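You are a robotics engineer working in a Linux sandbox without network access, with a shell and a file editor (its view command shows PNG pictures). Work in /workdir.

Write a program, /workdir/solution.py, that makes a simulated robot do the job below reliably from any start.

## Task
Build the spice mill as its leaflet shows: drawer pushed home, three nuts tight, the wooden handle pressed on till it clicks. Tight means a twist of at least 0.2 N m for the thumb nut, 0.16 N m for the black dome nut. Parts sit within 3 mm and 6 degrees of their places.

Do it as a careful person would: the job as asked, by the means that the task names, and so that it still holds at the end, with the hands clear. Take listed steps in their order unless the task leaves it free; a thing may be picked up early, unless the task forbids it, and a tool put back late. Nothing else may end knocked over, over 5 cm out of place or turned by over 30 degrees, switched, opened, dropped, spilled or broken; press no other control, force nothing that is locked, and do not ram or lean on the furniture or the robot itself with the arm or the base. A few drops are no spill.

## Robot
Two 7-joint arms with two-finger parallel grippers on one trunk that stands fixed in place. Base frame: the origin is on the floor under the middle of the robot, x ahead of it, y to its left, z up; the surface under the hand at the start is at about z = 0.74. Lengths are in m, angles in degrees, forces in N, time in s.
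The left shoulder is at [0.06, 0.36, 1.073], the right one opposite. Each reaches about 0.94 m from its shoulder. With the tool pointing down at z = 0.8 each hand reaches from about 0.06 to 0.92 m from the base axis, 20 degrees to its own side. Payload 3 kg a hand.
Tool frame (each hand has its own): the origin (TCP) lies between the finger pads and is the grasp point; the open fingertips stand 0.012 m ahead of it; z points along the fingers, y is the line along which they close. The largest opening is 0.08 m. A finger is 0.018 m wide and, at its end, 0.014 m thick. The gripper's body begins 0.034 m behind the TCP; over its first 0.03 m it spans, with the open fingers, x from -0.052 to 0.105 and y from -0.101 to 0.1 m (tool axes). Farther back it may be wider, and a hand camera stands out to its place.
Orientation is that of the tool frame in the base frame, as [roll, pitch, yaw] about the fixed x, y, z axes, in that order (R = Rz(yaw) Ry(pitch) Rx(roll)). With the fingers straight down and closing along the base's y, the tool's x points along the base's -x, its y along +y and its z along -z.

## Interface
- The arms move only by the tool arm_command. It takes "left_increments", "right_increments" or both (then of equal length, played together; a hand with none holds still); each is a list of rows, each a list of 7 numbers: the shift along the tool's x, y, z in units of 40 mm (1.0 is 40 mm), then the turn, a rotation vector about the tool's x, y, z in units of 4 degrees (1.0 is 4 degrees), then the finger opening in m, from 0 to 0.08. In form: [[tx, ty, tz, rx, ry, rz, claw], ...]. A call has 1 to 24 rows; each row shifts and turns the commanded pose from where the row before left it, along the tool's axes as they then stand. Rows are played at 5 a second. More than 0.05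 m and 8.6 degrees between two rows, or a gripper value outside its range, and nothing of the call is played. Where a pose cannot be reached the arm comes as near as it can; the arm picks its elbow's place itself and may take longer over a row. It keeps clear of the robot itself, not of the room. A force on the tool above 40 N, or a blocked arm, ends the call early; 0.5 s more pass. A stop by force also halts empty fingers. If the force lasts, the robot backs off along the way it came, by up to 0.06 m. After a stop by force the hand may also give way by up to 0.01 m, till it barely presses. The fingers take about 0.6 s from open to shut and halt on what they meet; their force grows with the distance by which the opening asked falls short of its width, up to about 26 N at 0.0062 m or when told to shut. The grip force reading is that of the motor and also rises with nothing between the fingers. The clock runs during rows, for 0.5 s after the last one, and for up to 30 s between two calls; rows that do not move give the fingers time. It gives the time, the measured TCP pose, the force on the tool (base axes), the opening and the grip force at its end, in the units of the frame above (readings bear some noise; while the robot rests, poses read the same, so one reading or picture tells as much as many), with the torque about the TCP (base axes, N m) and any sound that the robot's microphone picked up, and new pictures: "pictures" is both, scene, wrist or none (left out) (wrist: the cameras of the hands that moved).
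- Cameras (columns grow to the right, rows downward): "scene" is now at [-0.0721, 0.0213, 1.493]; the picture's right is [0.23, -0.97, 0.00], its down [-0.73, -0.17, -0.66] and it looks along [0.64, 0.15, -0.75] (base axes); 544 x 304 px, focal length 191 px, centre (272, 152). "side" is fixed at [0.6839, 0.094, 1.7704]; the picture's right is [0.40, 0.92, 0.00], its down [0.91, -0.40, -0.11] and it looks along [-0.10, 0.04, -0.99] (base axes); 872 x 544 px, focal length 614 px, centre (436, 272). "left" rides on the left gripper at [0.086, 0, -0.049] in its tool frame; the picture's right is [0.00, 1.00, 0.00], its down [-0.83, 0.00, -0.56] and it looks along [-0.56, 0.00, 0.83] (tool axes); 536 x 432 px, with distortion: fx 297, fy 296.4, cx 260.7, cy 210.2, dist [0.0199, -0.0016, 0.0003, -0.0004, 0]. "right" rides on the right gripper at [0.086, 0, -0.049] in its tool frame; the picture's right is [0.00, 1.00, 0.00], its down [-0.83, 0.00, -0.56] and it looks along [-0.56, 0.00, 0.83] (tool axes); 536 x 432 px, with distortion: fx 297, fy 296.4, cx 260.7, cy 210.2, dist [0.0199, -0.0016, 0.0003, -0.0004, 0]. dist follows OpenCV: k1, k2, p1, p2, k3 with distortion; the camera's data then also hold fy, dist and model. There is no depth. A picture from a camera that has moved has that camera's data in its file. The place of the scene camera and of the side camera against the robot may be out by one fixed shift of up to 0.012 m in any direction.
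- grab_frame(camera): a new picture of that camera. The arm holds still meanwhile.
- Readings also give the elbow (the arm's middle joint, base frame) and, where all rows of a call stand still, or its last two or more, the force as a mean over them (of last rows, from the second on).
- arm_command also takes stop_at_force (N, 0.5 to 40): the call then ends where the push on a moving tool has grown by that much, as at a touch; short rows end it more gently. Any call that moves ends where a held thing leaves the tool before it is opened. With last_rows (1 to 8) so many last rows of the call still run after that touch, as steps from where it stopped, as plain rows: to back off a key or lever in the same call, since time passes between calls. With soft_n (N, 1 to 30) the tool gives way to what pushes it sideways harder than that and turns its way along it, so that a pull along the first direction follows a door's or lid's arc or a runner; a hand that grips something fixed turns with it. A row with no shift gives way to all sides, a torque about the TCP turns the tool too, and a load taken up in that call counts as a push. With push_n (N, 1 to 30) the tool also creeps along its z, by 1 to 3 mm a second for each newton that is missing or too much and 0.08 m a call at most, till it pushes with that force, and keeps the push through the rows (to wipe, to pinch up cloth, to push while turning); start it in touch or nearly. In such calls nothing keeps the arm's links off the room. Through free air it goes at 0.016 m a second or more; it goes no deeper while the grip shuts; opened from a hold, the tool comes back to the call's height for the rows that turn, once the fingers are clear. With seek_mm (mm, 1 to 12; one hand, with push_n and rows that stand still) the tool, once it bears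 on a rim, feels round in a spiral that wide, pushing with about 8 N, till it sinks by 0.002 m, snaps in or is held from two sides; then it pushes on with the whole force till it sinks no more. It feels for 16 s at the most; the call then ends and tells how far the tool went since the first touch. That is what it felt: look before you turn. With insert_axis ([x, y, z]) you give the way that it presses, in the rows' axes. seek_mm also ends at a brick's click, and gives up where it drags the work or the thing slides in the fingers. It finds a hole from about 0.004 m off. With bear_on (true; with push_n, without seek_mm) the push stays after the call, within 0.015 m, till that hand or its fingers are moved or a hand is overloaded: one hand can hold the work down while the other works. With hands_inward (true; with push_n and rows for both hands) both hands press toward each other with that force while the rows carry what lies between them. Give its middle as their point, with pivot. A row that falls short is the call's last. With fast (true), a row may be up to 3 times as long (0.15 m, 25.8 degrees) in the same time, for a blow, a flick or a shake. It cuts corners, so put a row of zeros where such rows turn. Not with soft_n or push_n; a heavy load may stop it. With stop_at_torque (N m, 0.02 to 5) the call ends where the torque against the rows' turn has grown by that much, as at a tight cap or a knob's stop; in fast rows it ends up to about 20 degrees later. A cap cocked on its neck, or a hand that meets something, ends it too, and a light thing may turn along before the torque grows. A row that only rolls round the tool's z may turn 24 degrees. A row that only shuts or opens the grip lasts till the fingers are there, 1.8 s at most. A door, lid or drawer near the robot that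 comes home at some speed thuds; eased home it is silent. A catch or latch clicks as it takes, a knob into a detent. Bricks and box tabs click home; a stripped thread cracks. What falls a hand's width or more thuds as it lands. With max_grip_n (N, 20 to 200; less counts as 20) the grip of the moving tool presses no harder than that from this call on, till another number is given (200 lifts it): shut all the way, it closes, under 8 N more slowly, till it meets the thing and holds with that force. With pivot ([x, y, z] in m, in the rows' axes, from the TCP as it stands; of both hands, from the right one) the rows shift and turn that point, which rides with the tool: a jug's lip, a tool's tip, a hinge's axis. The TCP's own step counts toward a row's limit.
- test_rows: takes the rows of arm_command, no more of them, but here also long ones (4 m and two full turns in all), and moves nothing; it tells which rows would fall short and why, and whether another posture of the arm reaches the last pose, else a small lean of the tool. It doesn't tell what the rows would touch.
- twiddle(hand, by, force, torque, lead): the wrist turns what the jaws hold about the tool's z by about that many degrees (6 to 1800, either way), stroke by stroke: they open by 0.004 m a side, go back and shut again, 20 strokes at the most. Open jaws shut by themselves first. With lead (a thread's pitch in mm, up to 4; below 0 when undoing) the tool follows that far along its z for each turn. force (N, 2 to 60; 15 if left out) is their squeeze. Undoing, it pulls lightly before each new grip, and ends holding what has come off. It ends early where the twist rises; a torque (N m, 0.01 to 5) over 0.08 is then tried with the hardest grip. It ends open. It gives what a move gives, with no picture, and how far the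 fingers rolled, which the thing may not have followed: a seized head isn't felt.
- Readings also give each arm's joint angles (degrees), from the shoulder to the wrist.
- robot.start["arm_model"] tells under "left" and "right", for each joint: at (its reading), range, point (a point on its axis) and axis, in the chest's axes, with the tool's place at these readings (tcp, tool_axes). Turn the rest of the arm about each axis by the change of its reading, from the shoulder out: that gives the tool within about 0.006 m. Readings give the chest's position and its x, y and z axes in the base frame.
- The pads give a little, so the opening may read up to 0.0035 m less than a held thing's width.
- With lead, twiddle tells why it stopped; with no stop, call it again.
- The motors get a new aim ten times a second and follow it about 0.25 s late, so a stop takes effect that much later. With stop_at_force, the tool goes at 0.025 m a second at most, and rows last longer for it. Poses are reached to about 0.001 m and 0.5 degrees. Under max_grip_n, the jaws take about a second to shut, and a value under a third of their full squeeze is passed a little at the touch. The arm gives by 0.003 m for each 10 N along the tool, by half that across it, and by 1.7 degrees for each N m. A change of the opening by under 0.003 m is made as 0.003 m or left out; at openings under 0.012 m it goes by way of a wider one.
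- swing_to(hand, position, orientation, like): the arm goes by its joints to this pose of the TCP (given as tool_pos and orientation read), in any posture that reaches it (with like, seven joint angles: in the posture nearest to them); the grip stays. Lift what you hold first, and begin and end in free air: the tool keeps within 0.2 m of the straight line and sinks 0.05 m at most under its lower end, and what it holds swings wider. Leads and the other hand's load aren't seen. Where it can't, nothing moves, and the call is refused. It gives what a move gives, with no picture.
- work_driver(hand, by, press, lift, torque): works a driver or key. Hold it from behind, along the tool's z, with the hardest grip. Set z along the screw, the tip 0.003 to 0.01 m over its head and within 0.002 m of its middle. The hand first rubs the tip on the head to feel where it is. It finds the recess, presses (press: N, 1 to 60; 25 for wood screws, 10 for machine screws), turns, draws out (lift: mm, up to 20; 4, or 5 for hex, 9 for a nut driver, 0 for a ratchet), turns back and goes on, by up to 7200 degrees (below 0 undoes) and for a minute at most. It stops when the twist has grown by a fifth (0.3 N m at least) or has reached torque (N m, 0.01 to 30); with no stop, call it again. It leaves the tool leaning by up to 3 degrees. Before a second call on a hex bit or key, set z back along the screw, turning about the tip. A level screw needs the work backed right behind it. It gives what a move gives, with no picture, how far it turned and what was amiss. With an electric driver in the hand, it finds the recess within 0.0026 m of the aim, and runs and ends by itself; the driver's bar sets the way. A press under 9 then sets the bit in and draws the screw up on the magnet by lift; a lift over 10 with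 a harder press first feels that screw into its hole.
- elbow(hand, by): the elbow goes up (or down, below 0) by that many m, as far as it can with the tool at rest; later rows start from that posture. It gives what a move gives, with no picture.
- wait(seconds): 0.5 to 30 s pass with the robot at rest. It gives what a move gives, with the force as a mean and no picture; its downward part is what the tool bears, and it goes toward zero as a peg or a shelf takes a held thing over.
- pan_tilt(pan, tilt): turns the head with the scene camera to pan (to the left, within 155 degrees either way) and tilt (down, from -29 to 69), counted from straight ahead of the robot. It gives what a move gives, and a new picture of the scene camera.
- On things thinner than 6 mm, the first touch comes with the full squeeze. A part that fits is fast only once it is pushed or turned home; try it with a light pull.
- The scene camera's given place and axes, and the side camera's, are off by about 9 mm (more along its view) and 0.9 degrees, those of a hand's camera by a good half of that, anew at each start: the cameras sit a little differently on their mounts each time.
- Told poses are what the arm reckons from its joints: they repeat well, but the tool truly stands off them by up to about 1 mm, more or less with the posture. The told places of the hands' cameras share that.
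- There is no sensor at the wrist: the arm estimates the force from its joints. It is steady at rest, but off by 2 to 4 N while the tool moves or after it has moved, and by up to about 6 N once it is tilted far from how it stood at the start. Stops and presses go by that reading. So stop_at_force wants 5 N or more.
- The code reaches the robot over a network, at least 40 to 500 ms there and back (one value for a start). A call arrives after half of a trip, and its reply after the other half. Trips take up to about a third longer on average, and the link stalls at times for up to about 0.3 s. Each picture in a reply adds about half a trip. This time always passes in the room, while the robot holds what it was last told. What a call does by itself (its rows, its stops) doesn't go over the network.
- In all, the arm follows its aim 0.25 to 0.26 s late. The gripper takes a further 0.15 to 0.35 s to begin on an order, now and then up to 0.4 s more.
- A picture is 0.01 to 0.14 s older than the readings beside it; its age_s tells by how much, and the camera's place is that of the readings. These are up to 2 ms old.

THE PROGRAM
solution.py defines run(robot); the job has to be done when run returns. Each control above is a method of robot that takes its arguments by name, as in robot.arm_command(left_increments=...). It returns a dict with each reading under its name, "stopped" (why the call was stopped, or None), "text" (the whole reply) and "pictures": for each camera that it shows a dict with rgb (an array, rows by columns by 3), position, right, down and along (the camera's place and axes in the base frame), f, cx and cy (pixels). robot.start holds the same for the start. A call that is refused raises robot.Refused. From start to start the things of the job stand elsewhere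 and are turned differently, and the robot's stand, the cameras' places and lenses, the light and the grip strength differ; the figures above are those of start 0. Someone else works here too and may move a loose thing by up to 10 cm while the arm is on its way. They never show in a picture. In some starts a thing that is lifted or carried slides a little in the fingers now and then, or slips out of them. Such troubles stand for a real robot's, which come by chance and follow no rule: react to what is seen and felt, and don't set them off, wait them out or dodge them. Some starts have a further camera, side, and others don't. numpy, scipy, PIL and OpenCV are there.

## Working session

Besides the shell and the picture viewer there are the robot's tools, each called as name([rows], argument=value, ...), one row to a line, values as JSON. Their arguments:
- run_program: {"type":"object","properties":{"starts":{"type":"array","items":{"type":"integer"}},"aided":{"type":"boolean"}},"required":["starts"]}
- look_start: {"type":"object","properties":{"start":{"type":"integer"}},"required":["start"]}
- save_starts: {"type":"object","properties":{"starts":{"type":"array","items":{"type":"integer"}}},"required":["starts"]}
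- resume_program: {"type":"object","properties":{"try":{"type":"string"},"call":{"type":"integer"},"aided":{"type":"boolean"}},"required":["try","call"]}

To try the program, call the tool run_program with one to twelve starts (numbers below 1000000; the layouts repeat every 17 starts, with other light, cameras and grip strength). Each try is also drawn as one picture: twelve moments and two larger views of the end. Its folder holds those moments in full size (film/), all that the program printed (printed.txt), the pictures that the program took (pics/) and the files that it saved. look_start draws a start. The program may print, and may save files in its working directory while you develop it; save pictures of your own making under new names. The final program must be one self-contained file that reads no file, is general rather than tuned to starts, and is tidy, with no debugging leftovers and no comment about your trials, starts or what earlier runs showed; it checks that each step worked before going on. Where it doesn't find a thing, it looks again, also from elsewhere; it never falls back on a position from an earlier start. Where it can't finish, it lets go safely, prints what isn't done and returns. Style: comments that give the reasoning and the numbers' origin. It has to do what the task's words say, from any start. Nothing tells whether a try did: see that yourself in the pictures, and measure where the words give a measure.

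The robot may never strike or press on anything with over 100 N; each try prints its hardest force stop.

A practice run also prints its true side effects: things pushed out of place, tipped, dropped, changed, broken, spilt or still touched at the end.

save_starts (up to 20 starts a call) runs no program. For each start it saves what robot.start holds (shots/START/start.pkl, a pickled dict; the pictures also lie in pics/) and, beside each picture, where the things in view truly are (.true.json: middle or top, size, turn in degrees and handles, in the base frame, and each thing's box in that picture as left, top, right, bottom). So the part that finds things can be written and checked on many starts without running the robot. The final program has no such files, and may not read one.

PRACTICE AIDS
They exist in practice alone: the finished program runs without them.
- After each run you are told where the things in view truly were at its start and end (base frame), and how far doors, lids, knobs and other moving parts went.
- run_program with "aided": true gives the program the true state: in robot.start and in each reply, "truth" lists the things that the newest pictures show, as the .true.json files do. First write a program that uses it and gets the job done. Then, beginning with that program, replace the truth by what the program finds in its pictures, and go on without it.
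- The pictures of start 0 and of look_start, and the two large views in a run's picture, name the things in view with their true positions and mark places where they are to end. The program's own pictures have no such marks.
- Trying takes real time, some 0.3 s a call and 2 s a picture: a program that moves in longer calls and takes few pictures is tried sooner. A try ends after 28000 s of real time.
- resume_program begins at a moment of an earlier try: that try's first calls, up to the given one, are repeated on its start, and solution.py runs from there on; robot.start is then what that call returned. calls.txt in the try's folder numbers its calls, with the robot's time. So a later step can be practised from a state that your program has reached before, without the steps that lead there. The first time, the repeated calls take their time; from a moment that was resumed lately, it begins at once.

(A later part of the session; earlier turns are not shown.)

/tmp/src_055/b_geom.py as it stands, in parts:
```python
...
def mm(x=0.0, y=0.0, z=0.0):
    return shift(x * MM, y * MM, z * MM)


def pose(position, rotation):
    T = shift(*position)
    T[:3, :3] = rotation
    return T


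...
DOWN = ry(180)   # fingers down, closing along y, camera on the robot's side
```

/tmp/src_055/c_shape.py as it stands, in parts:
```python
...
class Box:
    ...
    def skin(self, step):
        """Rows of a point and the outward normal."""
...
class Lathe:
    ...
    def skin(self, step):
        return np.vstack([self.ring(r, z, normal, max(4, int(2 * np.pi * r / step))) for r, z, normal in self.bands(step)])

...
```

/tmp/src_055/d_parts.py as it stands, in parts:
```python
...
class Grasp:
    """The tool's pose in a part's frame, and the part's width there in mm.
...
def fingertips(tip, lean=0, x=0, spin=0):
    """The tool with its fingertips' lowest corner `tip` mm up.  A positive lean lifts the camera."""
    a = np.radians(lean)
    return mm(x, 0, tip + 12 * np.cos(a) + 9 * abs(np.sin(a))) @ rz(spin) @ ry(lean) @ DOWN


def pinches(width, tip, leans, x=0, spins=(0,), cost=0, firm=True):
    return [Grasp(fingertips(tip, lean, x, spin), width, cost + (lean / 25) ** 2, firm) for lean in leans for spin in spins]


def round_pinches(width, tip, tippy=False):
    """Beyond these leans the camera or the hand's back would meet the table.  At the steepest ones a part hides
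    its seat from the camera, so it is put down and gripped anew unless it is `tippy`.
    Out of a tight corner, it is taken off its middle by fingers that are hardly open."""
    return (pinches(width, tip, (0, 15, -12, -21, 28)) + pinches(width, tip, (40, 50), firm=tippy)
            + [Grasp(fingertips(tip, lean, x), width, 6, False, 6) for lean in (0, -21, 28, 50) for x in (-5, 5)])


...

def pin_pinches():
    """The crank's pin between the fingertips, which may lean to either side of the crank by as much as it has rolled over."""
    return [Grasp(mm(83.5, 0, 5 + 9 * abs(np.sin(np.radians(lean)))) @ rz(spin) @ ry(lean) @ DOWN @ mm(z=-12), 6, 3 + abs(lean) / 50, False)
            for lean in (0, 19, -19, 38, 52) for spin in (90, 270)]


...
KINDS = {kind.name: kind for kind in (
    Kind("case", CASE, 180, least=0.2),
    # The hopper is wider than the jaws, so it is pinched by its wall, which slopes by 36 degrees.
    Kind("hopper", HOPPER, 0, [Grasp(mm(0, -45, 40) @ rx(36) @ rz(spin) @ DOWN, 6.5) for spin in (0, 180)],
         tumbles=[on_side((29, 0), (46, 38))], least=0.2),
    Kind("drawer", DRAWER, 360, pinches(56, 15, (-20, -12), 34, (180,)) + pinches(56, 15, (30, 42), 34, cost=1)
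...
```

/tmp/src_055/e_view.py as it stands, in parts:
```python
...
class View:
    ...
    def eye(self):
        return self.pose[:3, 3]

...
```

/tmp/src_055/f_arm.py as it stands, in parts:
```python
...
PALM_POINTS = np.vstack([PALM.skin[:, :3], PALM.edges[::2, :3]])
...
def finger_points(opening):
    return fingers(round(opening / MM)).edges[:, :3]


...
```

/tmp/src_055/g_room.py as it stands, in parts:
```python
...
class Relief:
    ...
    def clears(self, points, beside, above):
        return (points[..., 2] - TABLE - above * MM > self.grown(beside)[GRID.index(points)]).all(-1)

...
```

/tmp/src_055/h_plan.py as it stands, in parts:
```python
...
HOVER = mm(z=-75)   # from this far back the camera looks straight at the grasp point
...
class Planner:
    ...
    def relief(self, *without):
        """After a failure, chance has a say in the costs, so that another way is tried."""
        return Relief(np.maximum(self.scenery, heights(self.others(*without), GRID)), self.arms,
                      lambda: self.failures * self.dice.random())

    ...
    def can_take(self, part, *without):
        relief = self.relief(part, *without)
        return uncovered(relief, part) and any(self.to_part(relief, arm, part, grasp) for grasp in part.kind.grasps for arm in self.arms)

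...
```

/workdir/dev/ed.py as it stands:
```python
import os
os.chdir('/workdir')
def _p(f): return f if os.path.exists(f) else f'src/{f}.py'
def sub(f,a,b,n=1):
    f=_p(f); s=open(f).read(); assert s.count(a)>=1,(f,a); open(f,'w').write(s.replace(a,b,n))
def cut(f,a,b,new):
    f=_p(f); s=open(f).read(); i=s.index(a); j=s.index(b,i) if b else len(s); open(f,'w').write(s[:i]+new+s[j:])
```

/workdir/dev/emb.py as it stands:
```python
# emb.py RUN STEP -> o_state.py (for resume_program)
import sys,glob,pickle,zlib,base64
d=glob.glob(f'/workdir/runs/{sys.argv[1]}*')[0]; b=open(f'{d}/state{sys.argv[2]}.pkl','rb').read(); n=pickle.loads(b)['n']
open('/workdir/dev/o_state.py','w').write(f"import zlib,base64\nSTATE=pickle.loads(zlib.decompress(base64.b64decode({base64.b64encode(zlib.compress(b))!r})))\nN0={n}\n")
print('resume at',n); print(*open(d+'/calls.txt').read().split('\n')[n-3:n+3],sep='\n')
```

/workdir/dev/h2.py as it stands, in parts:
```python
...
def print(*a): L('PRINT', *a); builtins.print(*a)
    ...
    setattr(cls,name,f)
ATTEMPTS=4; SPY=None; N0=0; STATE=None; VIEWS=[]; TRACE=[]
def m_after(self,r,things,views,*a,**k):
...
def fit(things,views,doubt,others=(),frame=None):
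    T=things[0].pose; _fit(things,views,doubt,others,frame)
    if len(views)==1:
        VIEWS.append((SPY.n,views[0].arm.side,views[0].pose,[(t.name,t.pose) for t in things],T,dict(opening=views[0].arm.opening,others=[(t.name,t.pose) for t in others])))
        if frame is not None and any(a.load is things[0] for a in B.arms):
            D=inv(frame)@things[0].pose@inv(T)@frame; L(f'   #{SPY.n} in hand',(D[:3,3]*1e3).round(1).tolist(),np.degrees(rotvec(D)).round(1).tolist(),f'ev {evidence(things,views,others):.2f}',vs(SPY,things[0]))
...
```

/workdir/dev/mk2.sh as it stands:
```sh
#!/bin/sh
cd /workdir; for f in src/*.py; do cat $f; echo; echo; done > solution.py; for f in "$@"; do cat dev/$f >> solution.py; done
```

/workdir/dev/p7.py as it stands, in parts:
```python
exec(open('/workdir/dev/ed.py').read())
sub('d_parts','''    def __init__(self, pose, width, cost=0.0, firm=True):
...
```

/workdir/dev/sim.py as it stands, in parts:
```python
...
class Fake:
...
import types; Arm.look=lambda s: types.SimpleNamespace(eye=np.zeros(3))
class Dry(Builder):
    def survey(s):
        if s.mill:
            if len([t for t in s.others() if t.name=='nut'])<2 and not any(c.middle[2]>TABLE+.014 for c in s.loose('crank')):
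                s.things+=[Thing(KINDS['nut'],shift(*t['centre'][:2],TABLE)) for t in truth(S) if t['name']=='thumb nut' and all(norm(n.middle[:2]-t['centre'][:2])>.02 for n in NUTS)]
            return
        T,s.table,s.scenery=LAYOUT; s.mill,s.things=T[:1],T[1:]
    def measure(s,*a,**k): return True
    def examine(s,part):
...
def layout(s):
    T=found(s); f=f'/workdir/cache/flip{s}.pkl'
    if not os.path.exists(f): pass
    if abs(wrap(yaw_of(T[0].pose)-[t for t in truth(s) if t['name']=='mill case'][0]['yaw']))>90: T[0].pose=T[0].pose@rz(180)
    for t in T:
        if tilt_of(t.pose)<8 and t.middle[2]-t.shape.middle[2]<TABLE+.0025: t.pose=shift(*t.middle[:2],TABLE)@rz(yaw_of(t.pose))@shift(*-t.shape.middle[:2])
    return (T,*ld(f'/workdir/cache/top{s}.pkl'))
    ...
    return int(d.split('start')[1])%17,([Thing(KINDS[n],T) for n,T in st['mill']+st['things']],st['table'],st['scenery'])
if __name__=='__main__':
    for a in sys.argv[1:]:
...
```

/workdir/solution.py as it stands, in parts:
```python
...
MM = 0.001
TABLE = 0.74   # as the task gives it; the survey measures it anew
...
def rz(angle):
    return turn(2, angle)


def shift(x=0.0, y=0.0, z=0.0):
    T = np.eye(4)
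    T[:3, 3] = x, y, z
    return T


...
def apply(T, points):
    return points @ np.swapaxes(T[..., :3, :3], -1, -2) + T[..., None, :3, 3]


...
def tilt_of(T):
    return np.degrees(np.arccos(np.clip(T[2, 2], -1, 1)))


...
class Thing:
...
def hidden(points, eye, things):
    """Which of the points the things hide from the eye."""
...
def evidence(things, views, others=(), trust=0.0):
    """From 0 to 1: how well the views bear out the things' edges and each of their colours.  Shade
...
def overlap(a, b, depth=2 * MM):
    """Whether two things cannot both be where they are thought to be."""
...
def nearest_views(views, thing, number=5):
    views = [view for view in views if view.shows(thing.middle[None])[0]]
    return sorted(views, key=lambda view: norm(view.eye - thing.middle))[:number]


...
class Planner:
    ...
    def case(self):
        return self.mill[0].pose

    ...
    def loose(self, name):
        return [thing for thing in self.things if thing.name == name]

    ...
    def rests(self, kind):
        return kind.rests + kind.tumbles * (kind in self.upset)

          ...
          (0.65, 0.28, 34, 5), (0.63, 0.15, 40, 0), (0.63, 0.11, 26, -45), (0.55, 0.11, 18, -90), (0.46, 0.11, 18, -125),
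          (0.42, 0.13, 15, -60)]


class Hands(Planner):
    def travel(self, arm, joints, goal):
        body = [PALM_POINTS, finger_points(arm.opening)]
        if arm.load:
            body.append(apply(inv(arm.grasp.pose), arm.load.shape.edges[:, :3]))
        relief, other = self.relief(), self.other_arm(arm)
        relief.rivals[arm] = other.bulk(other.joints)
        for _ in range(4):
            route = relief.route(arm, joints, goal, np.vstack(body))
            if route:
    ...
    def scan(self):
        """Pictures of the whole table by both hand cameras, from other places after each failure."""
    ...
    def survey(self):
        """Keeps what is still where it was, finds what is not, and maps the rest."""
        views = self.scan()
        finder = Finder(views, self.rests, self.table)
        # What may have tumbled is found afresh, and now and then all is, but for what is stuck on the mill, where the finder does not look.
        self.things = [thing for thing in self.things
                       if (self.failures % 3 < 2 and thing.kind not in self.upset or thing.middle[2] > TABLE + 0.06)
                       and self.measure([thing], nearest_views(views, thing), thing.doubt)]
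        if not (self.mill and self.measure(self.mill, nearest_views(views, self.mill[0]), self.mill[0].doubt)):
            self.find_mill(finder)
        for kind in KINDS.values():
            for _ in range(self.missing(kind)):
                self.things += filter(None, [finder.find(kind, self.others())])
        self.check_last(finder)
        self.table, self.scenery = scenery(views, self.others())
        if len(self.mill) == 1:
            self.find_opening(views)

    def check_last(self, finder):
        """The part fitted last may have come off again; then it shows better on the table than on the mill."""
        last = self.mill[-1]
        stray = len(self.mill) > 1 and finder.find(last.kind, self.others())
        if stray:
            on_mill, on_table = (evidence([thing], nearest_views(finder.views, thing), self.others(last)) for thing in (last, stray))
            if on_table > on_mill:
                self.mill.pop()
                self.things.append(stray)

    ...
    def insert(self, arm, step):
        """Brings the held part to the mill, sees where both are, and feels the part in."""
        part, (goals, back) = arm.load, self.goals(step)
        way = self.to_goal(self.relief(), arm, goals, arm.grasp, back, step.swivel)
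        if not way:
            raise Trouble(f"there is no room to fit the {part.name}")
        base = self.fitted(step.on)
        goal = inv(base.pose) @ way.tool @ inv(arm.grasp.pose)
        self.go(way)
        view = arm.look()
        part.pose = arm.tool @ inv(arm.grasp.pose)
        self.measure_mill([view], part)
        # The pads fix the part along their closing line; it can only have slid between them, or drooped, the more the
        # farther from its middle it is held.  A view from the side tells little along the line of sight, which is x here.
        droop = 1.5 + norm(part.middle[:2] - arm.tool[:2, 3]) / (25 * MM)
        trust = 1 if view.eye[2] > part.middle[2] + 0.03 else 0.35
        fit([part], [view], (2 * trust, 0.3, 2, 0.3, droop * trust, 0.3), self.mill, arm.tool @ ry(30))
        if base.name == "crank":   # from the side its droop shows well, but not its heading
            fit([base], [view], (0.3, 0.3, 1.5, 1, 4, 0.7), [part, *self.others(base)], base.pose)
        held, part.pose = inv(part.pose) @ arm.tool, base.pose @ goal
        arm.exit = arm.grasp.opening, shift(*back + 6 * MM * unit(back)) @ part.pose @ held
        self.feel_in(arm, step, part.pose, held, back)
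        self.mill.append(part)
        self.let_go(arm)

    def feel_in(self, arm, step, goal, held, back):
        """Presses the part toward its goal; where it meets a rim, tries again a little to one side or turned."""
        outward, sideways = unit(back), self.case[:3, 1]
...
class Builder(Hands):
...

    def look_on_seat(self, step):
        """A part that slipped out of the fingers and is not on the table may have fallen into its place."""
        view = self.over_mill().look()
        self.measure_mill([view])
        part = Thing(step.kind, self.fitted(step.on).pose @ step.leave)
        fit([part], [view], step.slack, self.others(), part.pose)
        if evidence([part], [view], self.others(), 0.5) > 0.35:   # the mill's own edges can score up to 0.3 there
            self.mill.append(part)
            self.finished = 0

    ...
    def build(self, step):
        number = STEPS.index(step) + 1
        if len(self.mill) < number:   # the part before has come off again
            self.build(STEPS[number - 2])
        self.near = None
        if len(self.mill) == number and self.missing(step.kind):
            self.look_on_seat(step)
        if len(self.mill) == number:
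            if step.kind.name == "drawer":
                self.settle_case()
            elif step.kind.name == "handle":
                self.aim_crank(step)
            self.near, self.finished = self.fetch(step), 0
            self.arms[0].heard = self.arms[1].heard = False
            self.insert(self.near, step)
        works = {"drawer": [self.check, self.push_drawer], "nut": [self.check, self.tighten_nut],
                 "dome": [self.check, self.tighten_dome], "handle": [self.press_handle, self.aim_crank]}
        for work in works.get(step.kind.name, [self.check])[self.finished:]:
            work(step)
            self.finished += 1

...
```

```bash
cd /workdir/dev; cat > /tmp/e1.py <<'E'
exec(open('/workdir/dev/ed.py').read())
sub('i_job','''class Hands(Planner):
''','''AROUND_CASE = np.array([(x, y, 0) for x in range(-96, 97, 16) for y in np.linspace(-73, 73, 10) if abs(x) == 96 or abs(y) == 73]) * MM


class Hands(Planner):
    views = ()   # of the last survey

''')
sub('i_job','''(0.42, 0.13, 15, -60)]


AROUND''','''(0.42, 0.13, 15, -60)]
AROUND''')
sub('i_job','''        views = self.scan()
        finder''','''        views = self.views = self.scan()
        finder''')
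sub('i_job','''    def check_last(self, finder):''','''    def look_in_shade(self, kind):
        """At the mill's foot, where a round part may have rolled, colours drown in shade and half
        the views are blocked.  So there every place is tried for the part's outline."""
        others, best, found = self.others(), 0.27, []   # the case's own edges can score up to 0.25
        for place, rest in product(apply(self.case, AROUND_CASE), self.rests(kind)):
            views = [view for view in self.views if not hidden(place[None], view.eye, others)[0]]
            for yaw in range(0, 360, 45 if 1 < tilt_of(rest) < 179 else 360):
                part = Thing(kind, shift(*place[:2], TABLE) @ rz(yaw) @ rest)
                near = nearest_views(views, part, 3)
                fit([part], near, (7, 7, 0, 0, 0, 18), others)
                merit = evidence([part], near, others, 0.5)
                if merit > best and not any(overlap(part, other) for other in others):
                    best, found = merit, [part]
        self.things += found

    def check_last(self, finder):''')
sub('j_build','''            self.mill.append(part)
            self.finished = 0
''','''            self.mill.append(part)
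            self.finished = 0
        elif self.failures and not step.kind.period and not self.loose(part.name):
            self.look_in_shade(step.kind)
''')
sub('j_build','''    def look_on_seat(self, step):
        """A part that slipped out of the fingers and is not on the table may have fallen into its place."""''','''    def look_at_mill(self, step):
        """A part that is not found on the table may have fallen into its place, or beside the case."""''')
sub('j_build','self.look_on_seat(step)','self.look_at_mill(step)')
E
python /tmp/e1.py; python emb.py 056 11; cd ..; dev/mk2.sh h2.py o_state.py; sed -i 's/^ATTEMPTS=4; SPY/ATTEMPTS=5; SPY/' solution.py
```

```text
resume at 740
738 1628.5 s grab_frame
739 1632.5 s swing_to
740 1634.3 s arm_command
741 1638.9 s swing_to
742 1641.8 s swing_to
743 1642.0 s grab_frame
```

resume_program(try="056_start107", call=740, aided=true)

```text
start 107: the program ran to its end; ended at 2211 s after 290 calls; force stops 0; side effects: none; picture: runs/057_start107/film.png
truly, at the start (base frame, m): mill case middle [0.51, -0.015, 0.802], turned 1.0 degrees; mill drawer middle [0.415, 0.21, 0.758], turned -95.0 degrees; grinding ring middle [0.662, 0.349, 0.751], turned -114.0 degrees; mill spindle middle [0.556, 0.363, 0.792], turned -174.0 degrees; copper hopper middle [0.693, 0.13, 0.76], turned -175.0 degrees; bridge bar middle [0.626, -0.148, 0.758], turned -91.0 degrees; nylon washer middle [0.741, -0.121, 0.756], turned -91.0 degrees; steel collar middle [0.642, 0.22, 0.748], turned -61.0 degrees; red crank middle [0.725, -0.074, 0.751], turned -149.0 degrees; thumb nut middle [0.411, 0.472, 0.747], turned -54.0 degrees; thumb nut middle [0.764, 0.282, 0.747], turned 68.0 degrees; black dome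 nut middle [0.531, 0.206, 0.751], turned 154.0 degrees; wooden crank handle middle [0.642, 0.044, 0.753], turned 69.0 degrees; spindle holder middle [0.505, 0.35, 0.749], turned -90.0 degrees; brass post middle [0.5, -0.319, 0.787], turned -90.0 degrees; mill parts rest middle [0.681, -0.149, 0.747], turned -91.0 degrees
truly, at the end (base frame, m): mill case middle [0.464, -0.045, 0.802], turned -61.0 degrees; mill drawer middle [0.479, -0.071, 0.77], turned -61.0 degrees; grinding ring middle [0.464, -0.044, 0.807], turned -159.0 degrees; mill spindle middle [0.464, -0.044, 0.843], turned -154.0 degrees; copper hopper middle [0.464, -0.045, 0.824], turned 124.0 degrees; bridge bar middle [0.464, -0.045, 0.849], turned -61.0 degrees; nylon washer middle [0.464, -0.045, 0.855], turned -72.0 degrees; steel collar middle [0.464, -0.044, 0.865], turned -114.0 degrees; red crank middle [0.483, -0.078, 0.882], turned -61.0 degrees; thumb nut middle [0.495, -0.1, 0.86], turned 85.0 degrees; thumb nut middle [0.545, 0.119, 0.753], turned 1.0 degrees; black dome nut middle [0.464, -0.044, 0.896], turned 47.0 degrees; wooden crank handle middle [0.531, -0.023, 0.752], turned -134.0 degrees; brass post middle [0.5, -0.363, 0.787], turned -90.0 degrees; brass post middle [0.5, -0.319, 0.787], turned -90.0 degrees; brass post middle [0.5, -0.407, 0.787], turned -90.0 degrees
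Attempt 1 at the handle failed: no handle is in sight.
Attempt 2 at the handle failed: no hand can get at the handle.
Attempt 3 at the handle failed: no hand can get at the handle.
Attempt 4 at the handle failed: no hand can get at the handle.
Attempt 5 at the handle failed: no hand can get at the handle.
Not done: handle 1030 calls, t=2211, cpu 255
```

```bash
cd /workdir; cut -c1-170 runs/057_start107/log.txt | tail -32; sed -n 60,146p src/g_room.py
```

```text
   #817 measure crankx1 1v edge 0.89 col 0.85 ok err [-0.2, 0.8, -0.2] yaw 0.4 tilt 2/4
   crank -0.1 d-s -159 s-c -3 c-m 0
  #830 examined handle err [0.0, 1.2, 0.7] tilt 78/78 heading -46
PRINT Attempt 2 at the handle failed: no hand can get at the handle.
   #877 measure casex12 5v edge 0.62 col 0.49 ok err [-0.5, 1.9, 0.8] yaw 0.4 tilt 0/0
  #877 survey missing ['handle'] [ 0.464 -0.043] -61
== #877 t=1862 handle
   #880 measure casex12 1v edge 0.62 col 0.53 ok err [-0.3, 2.1, -0.1] yaw 0.4 tilt 0/0
   #883 measure casex12 1v edge 0.56 col 0.52 ok err [-0.5, 1.9, 0.9] yaw 0.5 tilt 0/0
   #883 measure crankx1 1v edge 0.63 col 0.63 ok err [-0.0, 0.6, -0.3] yaw 0.4 tilt 4/4
   crank -0.1 d-s -159 s-c -3 c-m 0
  #894 examined handle err [-0.2, 1.3, 0.7] tilt 78/78 heading -46
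PRINT Attempt 3 at the handle failed: no hand can get at the handle.
   #941 measure casex12 5v edge 0.60 col 0.51 ok err [-0.6, 2.1, 0.9] yaw 0.4 tilt 0/0
  #941 survey missing ['handle'] [ 0.463 -0.043] -61
== #941 t=1988 handle
   #944 measure casex12 1v edge 0.62 col 0.54 ok err [-0.2, 1.6, 0.7] yaw 0.5 tilt 0/0
   #948 measure casex12 1v edge 0.64 col 0.30 ok err [0.1, 1.0, 0.1] yaw 0.2 tilt 0/0
   #948 measure crankx1 1v edge 0.70 col 0.23 ok err [0.1, -0.3, -0.8] yaw 0.0 tilt 4/4
   crank -0.1 d-s -159 s-c -3 c-m 0
  #961 examined handle err [-0.1, 0.9, 0.7] tilt 78/78 heading -46
PRINT Attempt 4 at the handle failed: no hand can get at the handle.
   #1008 measure casex12 5v edge 0.60 col 0.46 ok err [-0.4, 1.9, 0.1] yaw 0.6 tilt 0/0
  #1008 survey missing ['handle'] [ 0.464 -0.043] -60
== #1008 t=2125 handle
   #1012 measure casex12 1v edge 0.62 col 0.54 ok err [0.0, 1.3, -0.7] yaw 0.5 tilt 0/0
   #1015 measure casex12 1v edge 0.60 col 0.31 ok err [0.4, 1.1, -0.0] yaw 0.3 tilt 0/0
   #1015 measure crankx1 1v edge 0.69 col 0.24 ok err [0.3, -0.1, -0.8] yaw 0.2 tilt 4/4
   crank -0.1 d-s -159 s-c -3 c-m 0
  #1028 examined handle err [-0.0, 1.4, 0.7] tilt 78/78 heading -46
PRINT Attempt 5 at the handle failed: no hand can get at the handle.
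PRINT Not done: handle 1030 calls, t=2211, cpu 255


class Relief:
    """Tests of what stays clear of the room and of the other arm.  Margins are in mm."""

    def __init__(self, top, arms, luck):
        top[0, np.abs(GRID.points(0, np.arange(GRID.shape[1]))[:, 1]) < 0.2] = 0.4   # the trunk
        self.top, self.luck = top, luck
        self.rivals = {arm: other.bulk(other.park_joints) for arm, other in (arms, arms[::-1])}

    @remembered
    def grown(self, margin):
        return cv2.dilate(self.top, disc(margin * MM / GRID.cell + 0.5))

    def clears(self, points, beside, above):
        return (points[..., 2] - TABLE - above * MM > self.grown(beside)[GRID.index(points)]).all(-1)

    def clears_arm(self, arm, joints, hand=True, margin=20):
        balls = arm.balls(np.nan_to_num(joints))
        skin = (balls[..., None, :3] + balls[..., None, 3:] * COMPASS).reshape(len(joints), -1, 3)
        own, rival = (arm.bulk(np.nan_to_num(joints)) if hand else balls)[:, :, None], self.rivals[arm]
        gap = norm(own[..., :3] - rival[:, :3], axis=-1) - own[..., 3] - rival[:, 3]
        return np.isfinite(joints).all(1) & self.clears(skin, margin, margin / 2) & (gap > 0.75 * margin * MM).all((1, 2))

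    def tightness(self, poses, opening):
        """A cost for how close the hand comes to things along the poses."""
        path = np.array([poses[0]] + [between(a, b, share) for a, b in zip(poses, poses[1:]) for share in (0.33, 0.67, 1)])
        tips, palm = (apply(path, points).reshape(-1, 3) for points in (finger_points(opening), PALM_POINTS))
        if not (self.clears(tips, 2, 0.3) and self.clears(palm, 4, 2.5)):
            return np.inf
        return np.dot([1.5, 1.5, 0.5], [not self.clears(*test) for test in ((tips, 6, 0.3), (palm, 10, 3), (palm, 20, 3))])

    def way(self, arm, poses, opening, cost=0.0, tool=None, hand=True):
        """The easiest way for an arm along the poses, or None.  It works at the last one, or else at `tool`."""
        cost += self.tightness(poses, opening)
        joints = arm.postures(poses[0]) if cost < np.inf else []
        if not len(joints):
            return None
        far = ((joints - arm.joints) ** 2).sum(1) / 250 ** 2
        best = np.argsort(arm.strain(joints) + far)[:24]
        track = joints = joints[best]
        strain = np.zeros(len(joints))
        for T in poses:
            track = arm.follow(track, T)
            strain = np.where(self.clears_arm(arm, track, hand), np.maximum(strain, arm.strain(track)), np.inf)
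            if strain.min() == np.inf:
                return None
        k = np.argmin(strain + far[best])
        return Way(arm, joints[k], poses[0], poses[-1] if tool is None else tool, opening, cost + strain[k] + far[best][k] + self.luck())

    def swings(self, arm, a, b, body, wary):
        """Whether the swing between two postures is clear.  Unless wary, it may leave a place tighter than the margins."""
        path = np.linspace(a, b, 50)
        if not (self.clears_arm(arm, path) if wary else self.clears_arm(arm, path[8:], margin=2)).all():
            return False
        tools = arm.frames(path)[-1]
        at = tools[:, :3, 3]
        # swing_to refuses to stray by 0.2 m from the straight line or to sink by 0.05 m.
        return (norm(at - np.linspace(at[0], at[-1], 50), axis=1).max() < 0.17 and at[:, 2].min() > at[[0, -1], 2].min() - 0.04
                and self.clears(apply(tools, body), *((14, 12) if wary else (3, 3))).all())

    def route(self, arm, joints, goal, body):
        """The lowest clear way to a posture, if any: a pose to rise to, and the postures to swing through.
        Where no single swing is clear, a tree of swings is grown through random postures on the way."""
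        starts, ends, dice = [(arm.joints, arm.tool)], [(joints, goal)], np.random.default_rng(0)
        for stops, z in product((starts, ends), (0.025, 0.025, 0.03, 0.04, 0.05, 0.06)):
            q, T = stops[-1]
            stops.append((arm.follow(q, shift(z=z) @ T), shift(z=z) @ T))
        ends[1:] = [(q, T) for q, T in ends[1:] if self.swings(arm, joints, q, body, False)]
        for wary in True, False:
            for (a, start), (b, end) in sorted(product(starts, ends), key=lambda pair: pair[0][1][2, 3] + pair[1][1][2, 3]):
                if self.swings(arm, a, b, body, wary):
                    return start, [(b, end), (joints, goal)]
            tree = [(start, [(a, start)]) for a, start in starts if np.isfinite(a).all()]
            for breadth in np.linspace(0, 40, 400):
                q = arm.joints + dice.uniform(0.1, 0.9) * (joints - arm.joints) + dice.normal(0, breadth, 7)
                T = arm.frames(q)[-1]
                if arm.play(q).min() < 6 or q[3] < 42 or T[2, 2] > -0.3 or not self.swings(arm, q, q, body, True):
                    continue
                for start, stops in sorted(tree, key=lambda branch: norm(branch[1][-1][0] - q) + 60 * len(branch[1]))[:12]:
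                    if self.swings(arm, stops[-1][0], q, body, wary):
                        for b, end in ends:
                            if self.swings(arm, b, q, body, wary):
                                return start, [*stops[1:], (q, T), (b, end), (joints, goal)]
                        tree.append((start, [*stops, (q, T)]))
                        break
        return None
```

```bash
cd /workdir/dev; sed -n 1,40p sim.py | cut -c1-220
```

```text
# kinematics-only dry run of the Builder:  python sim.py [-v] starts...
ONLY='abcdefghij'
exec(open('lib.py').read())
VERB='-v' in sys.argv
class Fake:
    Refused=KeyError
    def __init__(s,k):
        s.start=start(k%17); s.R=dict(s.start); s.R['stopped']=None; s.K={h:Arm(s,h) for h in('left','right')}; s.T={h:s.K[h].tool for h in s.K}; s.hold={h:0 for h in s.K}; s.log=[]; s.swings=0; s.high=0
    def put(s,h,T,q=None):
        K=s.K[h]; old=np.array(s.R[h+'_joint angles'])
        if q is None: q=K.follow(old,T)
        if not np.isfinite(q).all():
            if not s.log or s.log[-1]!='edge': s.log.append('edge')
            q=old
        s.T[h]=T; s.R=dict(s.R); s.R[h+'_joint angles']=list(q); s.R[h+'_tool_pos']=list(T[:3,3]); s.R[h+'_orientation']=list(Rotation.from_matrix(T[:3,:3]).as_euler('xyz',degrees=True)); s.R['stopped']=None; s.R['heard'
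    def swing_to(s,hand,position,orientation,like):
        s.swings+=1; s.put(hand,pose(position,Rotation.from_euler('xyz',orientation,degrees=True).as_matrix()),np.array(like)); return s.R
    def arm_command(s,**k):
        h='left' if 'left_increments' in k else 'right'; T=s.T[h]
        for r in k[h+'_increments']:
            assert norm(r[:3])*.04<=.05 and norm(r[3:6])*4<=(24 if norm(r[:5])<1e-9 else 8.6),r
            T=T@twist(np.r_[np.array(r[:3])*.04,np.radians(r[3:6])*4]); q=np.array(s.R[h+'_joint angles']); q[6]+=s.K[h].signs[6]*r[5]*4
            s.put(h,T,q if norm(r[:5])<.01 and abs(q[6]+45)<160 else None)
        c=r[6]; w=s.hold[h]
        s.R[h+'_gripper_width']=(min(c,-w) if w<0 else max(c,w))
        s.waited=getattr(s,'waited',0)+1
        if s.waited>15:
            for x in s.K: s.R[x+'_mean force']=[50,30*(-1)**s.waited,0]
        if 'push_n' in k: s.R['heard']='snap'
        if 'stop_at_torque' in k: s.R['stopped']='torque'
        return s.R
    def twiddle(s,hand,by,**k): s.put(hand,mm(z=-by/360)@s.T[hand]); s.R['fingers rolled']=by; s.R['stopped']='the twist rose'; return s.R
    def wait(s,seconds):
        for h in s.K: s.R[h+'_mean force']=[0,0,0]
        s.waited=0; return s.R
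def why(P,p,goals,back,wig):
    R=P.relief(p); out=f'top{int(R.clears(skin_toward(p, p.middle + [0, 0, 9])[0], 0, -4))}'
    n=np.zeros(6,int)
    for g in p.kind.grasps:
        for T in p.pose@p.kind.turns@g.pose:
```

```bash
cd /workdir/dev; cat > wall.py <<'E'
import sys; sys.argv=sys.argv[:1]
exec(open('sim.py').read().replace("__name__=='__main__'","0"))
st=ld('/workdir/runs/056_start107/state11.pkl'); S=5; LAYOUT=layout(S); F=Fake(S); B=Planner(F)
B.things,B.mill=([Thing(KINDS[n],T) for n,T in st[k]] for k in('things','mill')); B.table,B.scenery=st['table'],st['scenery']
rng=np.random.default_rng(1); full=list(B.mill)
for name,n in (('handle',12),('dome',11),('collar',9),('washer',8),('nut',6)):
    K=KINDS[name]; B.mill=full[:n]
    for r,rest in enumerate(K.rests[:1]+K.tumbles):
        ok=[]; t0=time.time()
        for k in range(12 if 1<tilt_of(rest)<179 else 6):
            turn,depth,w=[(90,55,60),(270,55,60),(180,78,40)][k%3]; T=rz(rng.uniform(0,360))@rest
            reach=-apply(T,K.shape.skin[:,:3])[:,0].min()
            p=Thing(K,shift(z=TABLE-B.case[2,3])@B.case@rz(turn)@shift(depth*MM+reach+.5*MM,rng.uniform(-w,w)*MM)@T); B.things.append(p)
            ok.append(int(bool(B.can_take(p)))); B.things.remove(p)
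        print(name,r,round(tilt_of(rest)),''.join(map(str,ok)),round(time.time()-t0),flush=True)
E
timeout 570 python wall.py
```

```text
Traceback (most recent call last):
  File "/workdir/dev/wall.py", line 11, in <module>
    turn,depth,w=[(90,55,60),(270,55,60),(180,78,40)][k%3]; T=rz(rng.uniform(0,360))@rest
                                                              ~~^^^^^^^^^^^^^^^^^^^^
  File "/workdir/src/b_geom.py", line 25, in rz
    return turn(2, angle)
TypeError: 'int' object is not callable
```

```bash
cd /workdir/dev; sed -i 's/turn,depth,w=/tu,depth,w=/; s/rz(turn)/rz(tu)/' wall.py; timeout 570 python wall.py
```

```text
handle 0 78 000000000000 3
handle 1 0 000000 1
dome 0 0 000000 2
dome 1 90 000000000000 4
collar 0 0 000000 1
washer 0 0 000000 0
nut 0 0 000000 3
nut 1 90 000000000000 4
nut 2 180 000000 3
nut 3 43 000000000000 2
```

```bash
cd /workdir/dev; cat > /tmp/e1.py <<'E'
exec(open('/workdir/dev/ed.py').read())
cut('d_parts','def round_pinches','def pin_pinches','''def corner_pinches(width, tip, rest=np.eye(4), x=0, spins=(0,)):
    """Out of a tight corner a part is taken off its middle, by fingers that are hardly open and may lean away from a wall."""
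    return [Grasp(inv(rest) @ mm(x) @ rz(spin) @ fingertips(tip, lean, off), width, 6 + abs(off) / 2, False, 6) for spin in spins
            for lean, off in [*product((0, -21, 28, 50), (-5, 5)), (-21, -9), (28, 9), (50, 9)]]


def round_pinches(width, tip, tippy=False):
    """Beyond these leans the camera or the hand's back would meet the table.  At the steepest ones a part hides
    its seat from the camera, so it is put down and gripped anew unless it is `tippy`."""
    return (pinches(width, tip, (0, 15, -12, -21, 28)) + pinches(width, tip, (40, 50), firm=tippy)
            + corner_pinches(width, tip if tip > 5 else 1.5))


def side_pinches(rest, width, x, slants=((50, 0), (40, 0), (-21, 180), (25, 0), (0, 0), (0, 180), (25, 180))):
    """Pinches of a part that lies on its side.  To stand it up, the hand has to lean both there and on the mill."""
    return ([Grasp(inv(rest) @ fingertips(1.5, lean, x, spin), width, 6 + rank / 2) for rank, (lean, spin) in enumerate(slants)]
            + corner_pinches(width, 1.5, rest, x, {spin for _, spin in slants}))


def end_pinches(rest, length, x):
    """A round part that has rolled against something is free at its two ends."""
    return side_pinches(rest, length, x, list(product((0, 25, -21, 50), (90, 270))))


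''')
E
cp ../src/d_parts.py /tmp/d_parts_055.py; python /tmp/e1.py; timeout 570 python wall.py
```

```text
handle 0 78 000000000000 7
handle 1 0 000000 2
dome 0 0 000000 6
dome 1 90 000000000000 11
collar 0 0 000100 2
washer 0 0 000000 0
nut 0 0 000000 7
nut 1 90 000000000000 11
nut 2 180 000000 7
nut 3 43 000000000000 6
```

```bash
cd /workdir/dev; sed -i 's/ok.append(int(bool(B.can_take(p))));/R=B.relief(p); n=sum(bool(B.to_part(R,a,p,g)) for g in K.grasps for a in B.arms); ok.append(("u" if uncovered(R,p) else "c")+str(n)+" ");/' wall.py; timeout 570 python wall.py
```

```text
handle 0 78 u0 u0 u0 c0 u0 u0 u0 u0 c0 u0 u0 u0  7
handle 1 0 u0 u0 u0 u0 c0 c0  3
dome 0 0 u0 u0 u0 u0 u0 u0  6
dome 1 90 u0 u0 u0 u0 u0 u0 c0 u0 u0 u0 u0 u0  11
collar 0 0 u0 u0 u0 u1 u0 u0  1
washer 0 0 u0 u0 u0 u0 u0 u0  0
nut 0 0 u0 u0 u0 u0 u0 u0  6
nut 1 90 u0 u0 u0 u0 u0 u0 u0 u0 u0 c0 c0 u0  12
nut 2 180 u0 u0 u0 u0 u0 u0  6
nut 3 43 c0 u0 c0 c0 u0 c0 u0 u0 c0 c0 u0 c0  12
```

```bash
cd /workdir/dev; cat > wall2.py <<'E'
exec(open('wall.py').read().split('rng=')[0])
B.mill=B.mill[:6]; K=KINDS['nut']
for tu,depth in (90,55),(270,55),(180,78):
  for along in (0,45):
    p=Thing(K,shift(z=TABLE-B.case[2,3])@B.case@rz(tu)@mm(depth+13.4,along)); R=B.relief()
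    out=[]
    for g in K.grasps:
        if g.firm or abs(g.width-.0266)>1e-4: continue
        n=np.zeros(3,int)
        for T in p.pose@K.turns@g.pose:
            path=np.array([T@HOVER,T@mm(z=-40),T]); tips,palm=(apply(path,x).reshape(-1,3) for x in(finger_points(g.opening),PALM_POINTS))
            a,b=R.clears(tips,2,.3),R.clears(palm,4,2.5); n+=[a,b,a and b]
        if n[0] or n[1]: out.append(f'{tilt_of(g.pose@DOWN):.0f}/{g.cost:.1f}:{n.tolist()}')
    print(tu,along,out)
E
python wall2.py
```

```text
90 0 ['0/8.5:[1, 0, 0]', '0/8.5:[1, 0, 0]', '21/8.5:[1, 0, 0]', '28/8.5:[1, 0, 0]', '21/10.5:[1, 0, 0]', '28/10.5:[1, 0, 0]', '50/10.5:[1, 0, 0]']
90 45 ['50/4.0:[0, 1, 0]', '0/8.5:[1, 0, 0]', '0/8.5:[1, 0, 0]', '21/8.5:[1, 0, 0]', '28/8.5:[1, 0, 0]', '50/8.5:[0, 3, 0]', '21/10.5:[1, 0, 0]', '28/10.5:[1, 0, 0]', '50/10.5:[1, 3, 1]']
270 0 ['0/8.5:[1, 0, 0]', '0/8.5:[1, 0, 0]', '21/8.5:[1, 0, 0]', '28/8.5:[1, 0, 0]', '21/10.5:[1, 0, 0]', '28/10.5:[1, 0, 0]', '50/10.5:[1, 0, 0]']
270 45 ['50/4.0:[0, 1, 0]', '0/8.5:[1, 0, 0]', '0/8.5:[1, 0, 0]', '21/8.5:[1, 0, 0]', '50/8.5:[0, 3, 0]', '21/10.5:[1, 0, 0]', '28/10.5:[1, 0, 0]', '50/10.5:[1, 3, 1]']
180 0 ['0/8.5:[1, 0, 0]', '0/8.5:[1, 0, 0]', '21/8.5:[1, 0, 0]', '28/8.5:[1, 0, 0]', '21/10.5:[1, 0, 0]', '28/10.5:[1, 0, 0]', '50/10.5:[1, 0, 0]']
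180 45 ['50/4.0:[1, 3, 1]', '0/8.5:[2, 0, 0]', '0/8.5:[2, 0, 0]', '21/8.5:[2, 0, 0]', '28/8.5:[2, 0, 0]', '50/8.5:[0, 2, 0]', '50/8.5:[1, 2, 1]', '21/10.5:[3, 2, 2]', '28/10.5:[3, 0, 0]', '50/10.5:[2, 6, 2]']
```

```bash
cd /workdir; cp /tmp/d_parts_055.py src/d_parts.py; sed -i 's/^ATTEMPTS=4; SPY/SPY/' dev/h2.py; dev/mk2.sh h2.py; cd dev; timeout 400 python sim.py 15 13
```

```text
Traceback (most recent call last):
  File "/workdir/dev/sim.py", line 116, in <module>
    elif a!='-v': dry(int(a),layout(int(a)))
                  ~~~^^^^^^^^^^^^^^^^^^^^^^^
  File "/workdir/dev/sim.py", line 105, in dry
    while left and B.persist(left[0]): left.pop(0)
                   ~~~~~~~~~^^^^^^^^^
  File "/workdir/src/j_build.py", line 292, in persist
    self.build(step)
    ~~~~~~~~~~^^^^^^
  File "/workdir/src/j_build.py", line 263, in build
    self.look_at_mill(step)
    ~~~~~~~~~~~~~~~~~^^^^^^
  File "/workdir/src/j_build.py", line 239, in look_at_mill
    if evidence([part], [view], self.others(), 0.5) > 0.35:   # the mill's own edges can score up to 0.3 there
       ~~~~~~~~^^^^^^^^^^^^^^^^^^^^^^^^^^^^^^^^^^^^
  File "/workdir/src/e_wfit.py", line 131, in evidence
    outline = Outline(things, view, others)
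  File "/workdir/src/e_wfit.py", line 44, in __init__
    rows = rows[view.shows(rows[:, :3])]
                ^^^^^^^^^^
AttributeError: 'types.SimpleNamespace' object has no attribute 'shows'
```

```bash
cd /workdir/dev; sed -i 's/^class Dry(Builder):/class Dry(Builder):\n    def look_at_mill(s,step): s.over_mill()/' sim.py; timeout 400 python sim.py 15
```

```text
15 OK 30s h0.32 ASIDE crank [0.62 0.14]; !no nut is in sight.; edge; via1; via1; az45; az0
```

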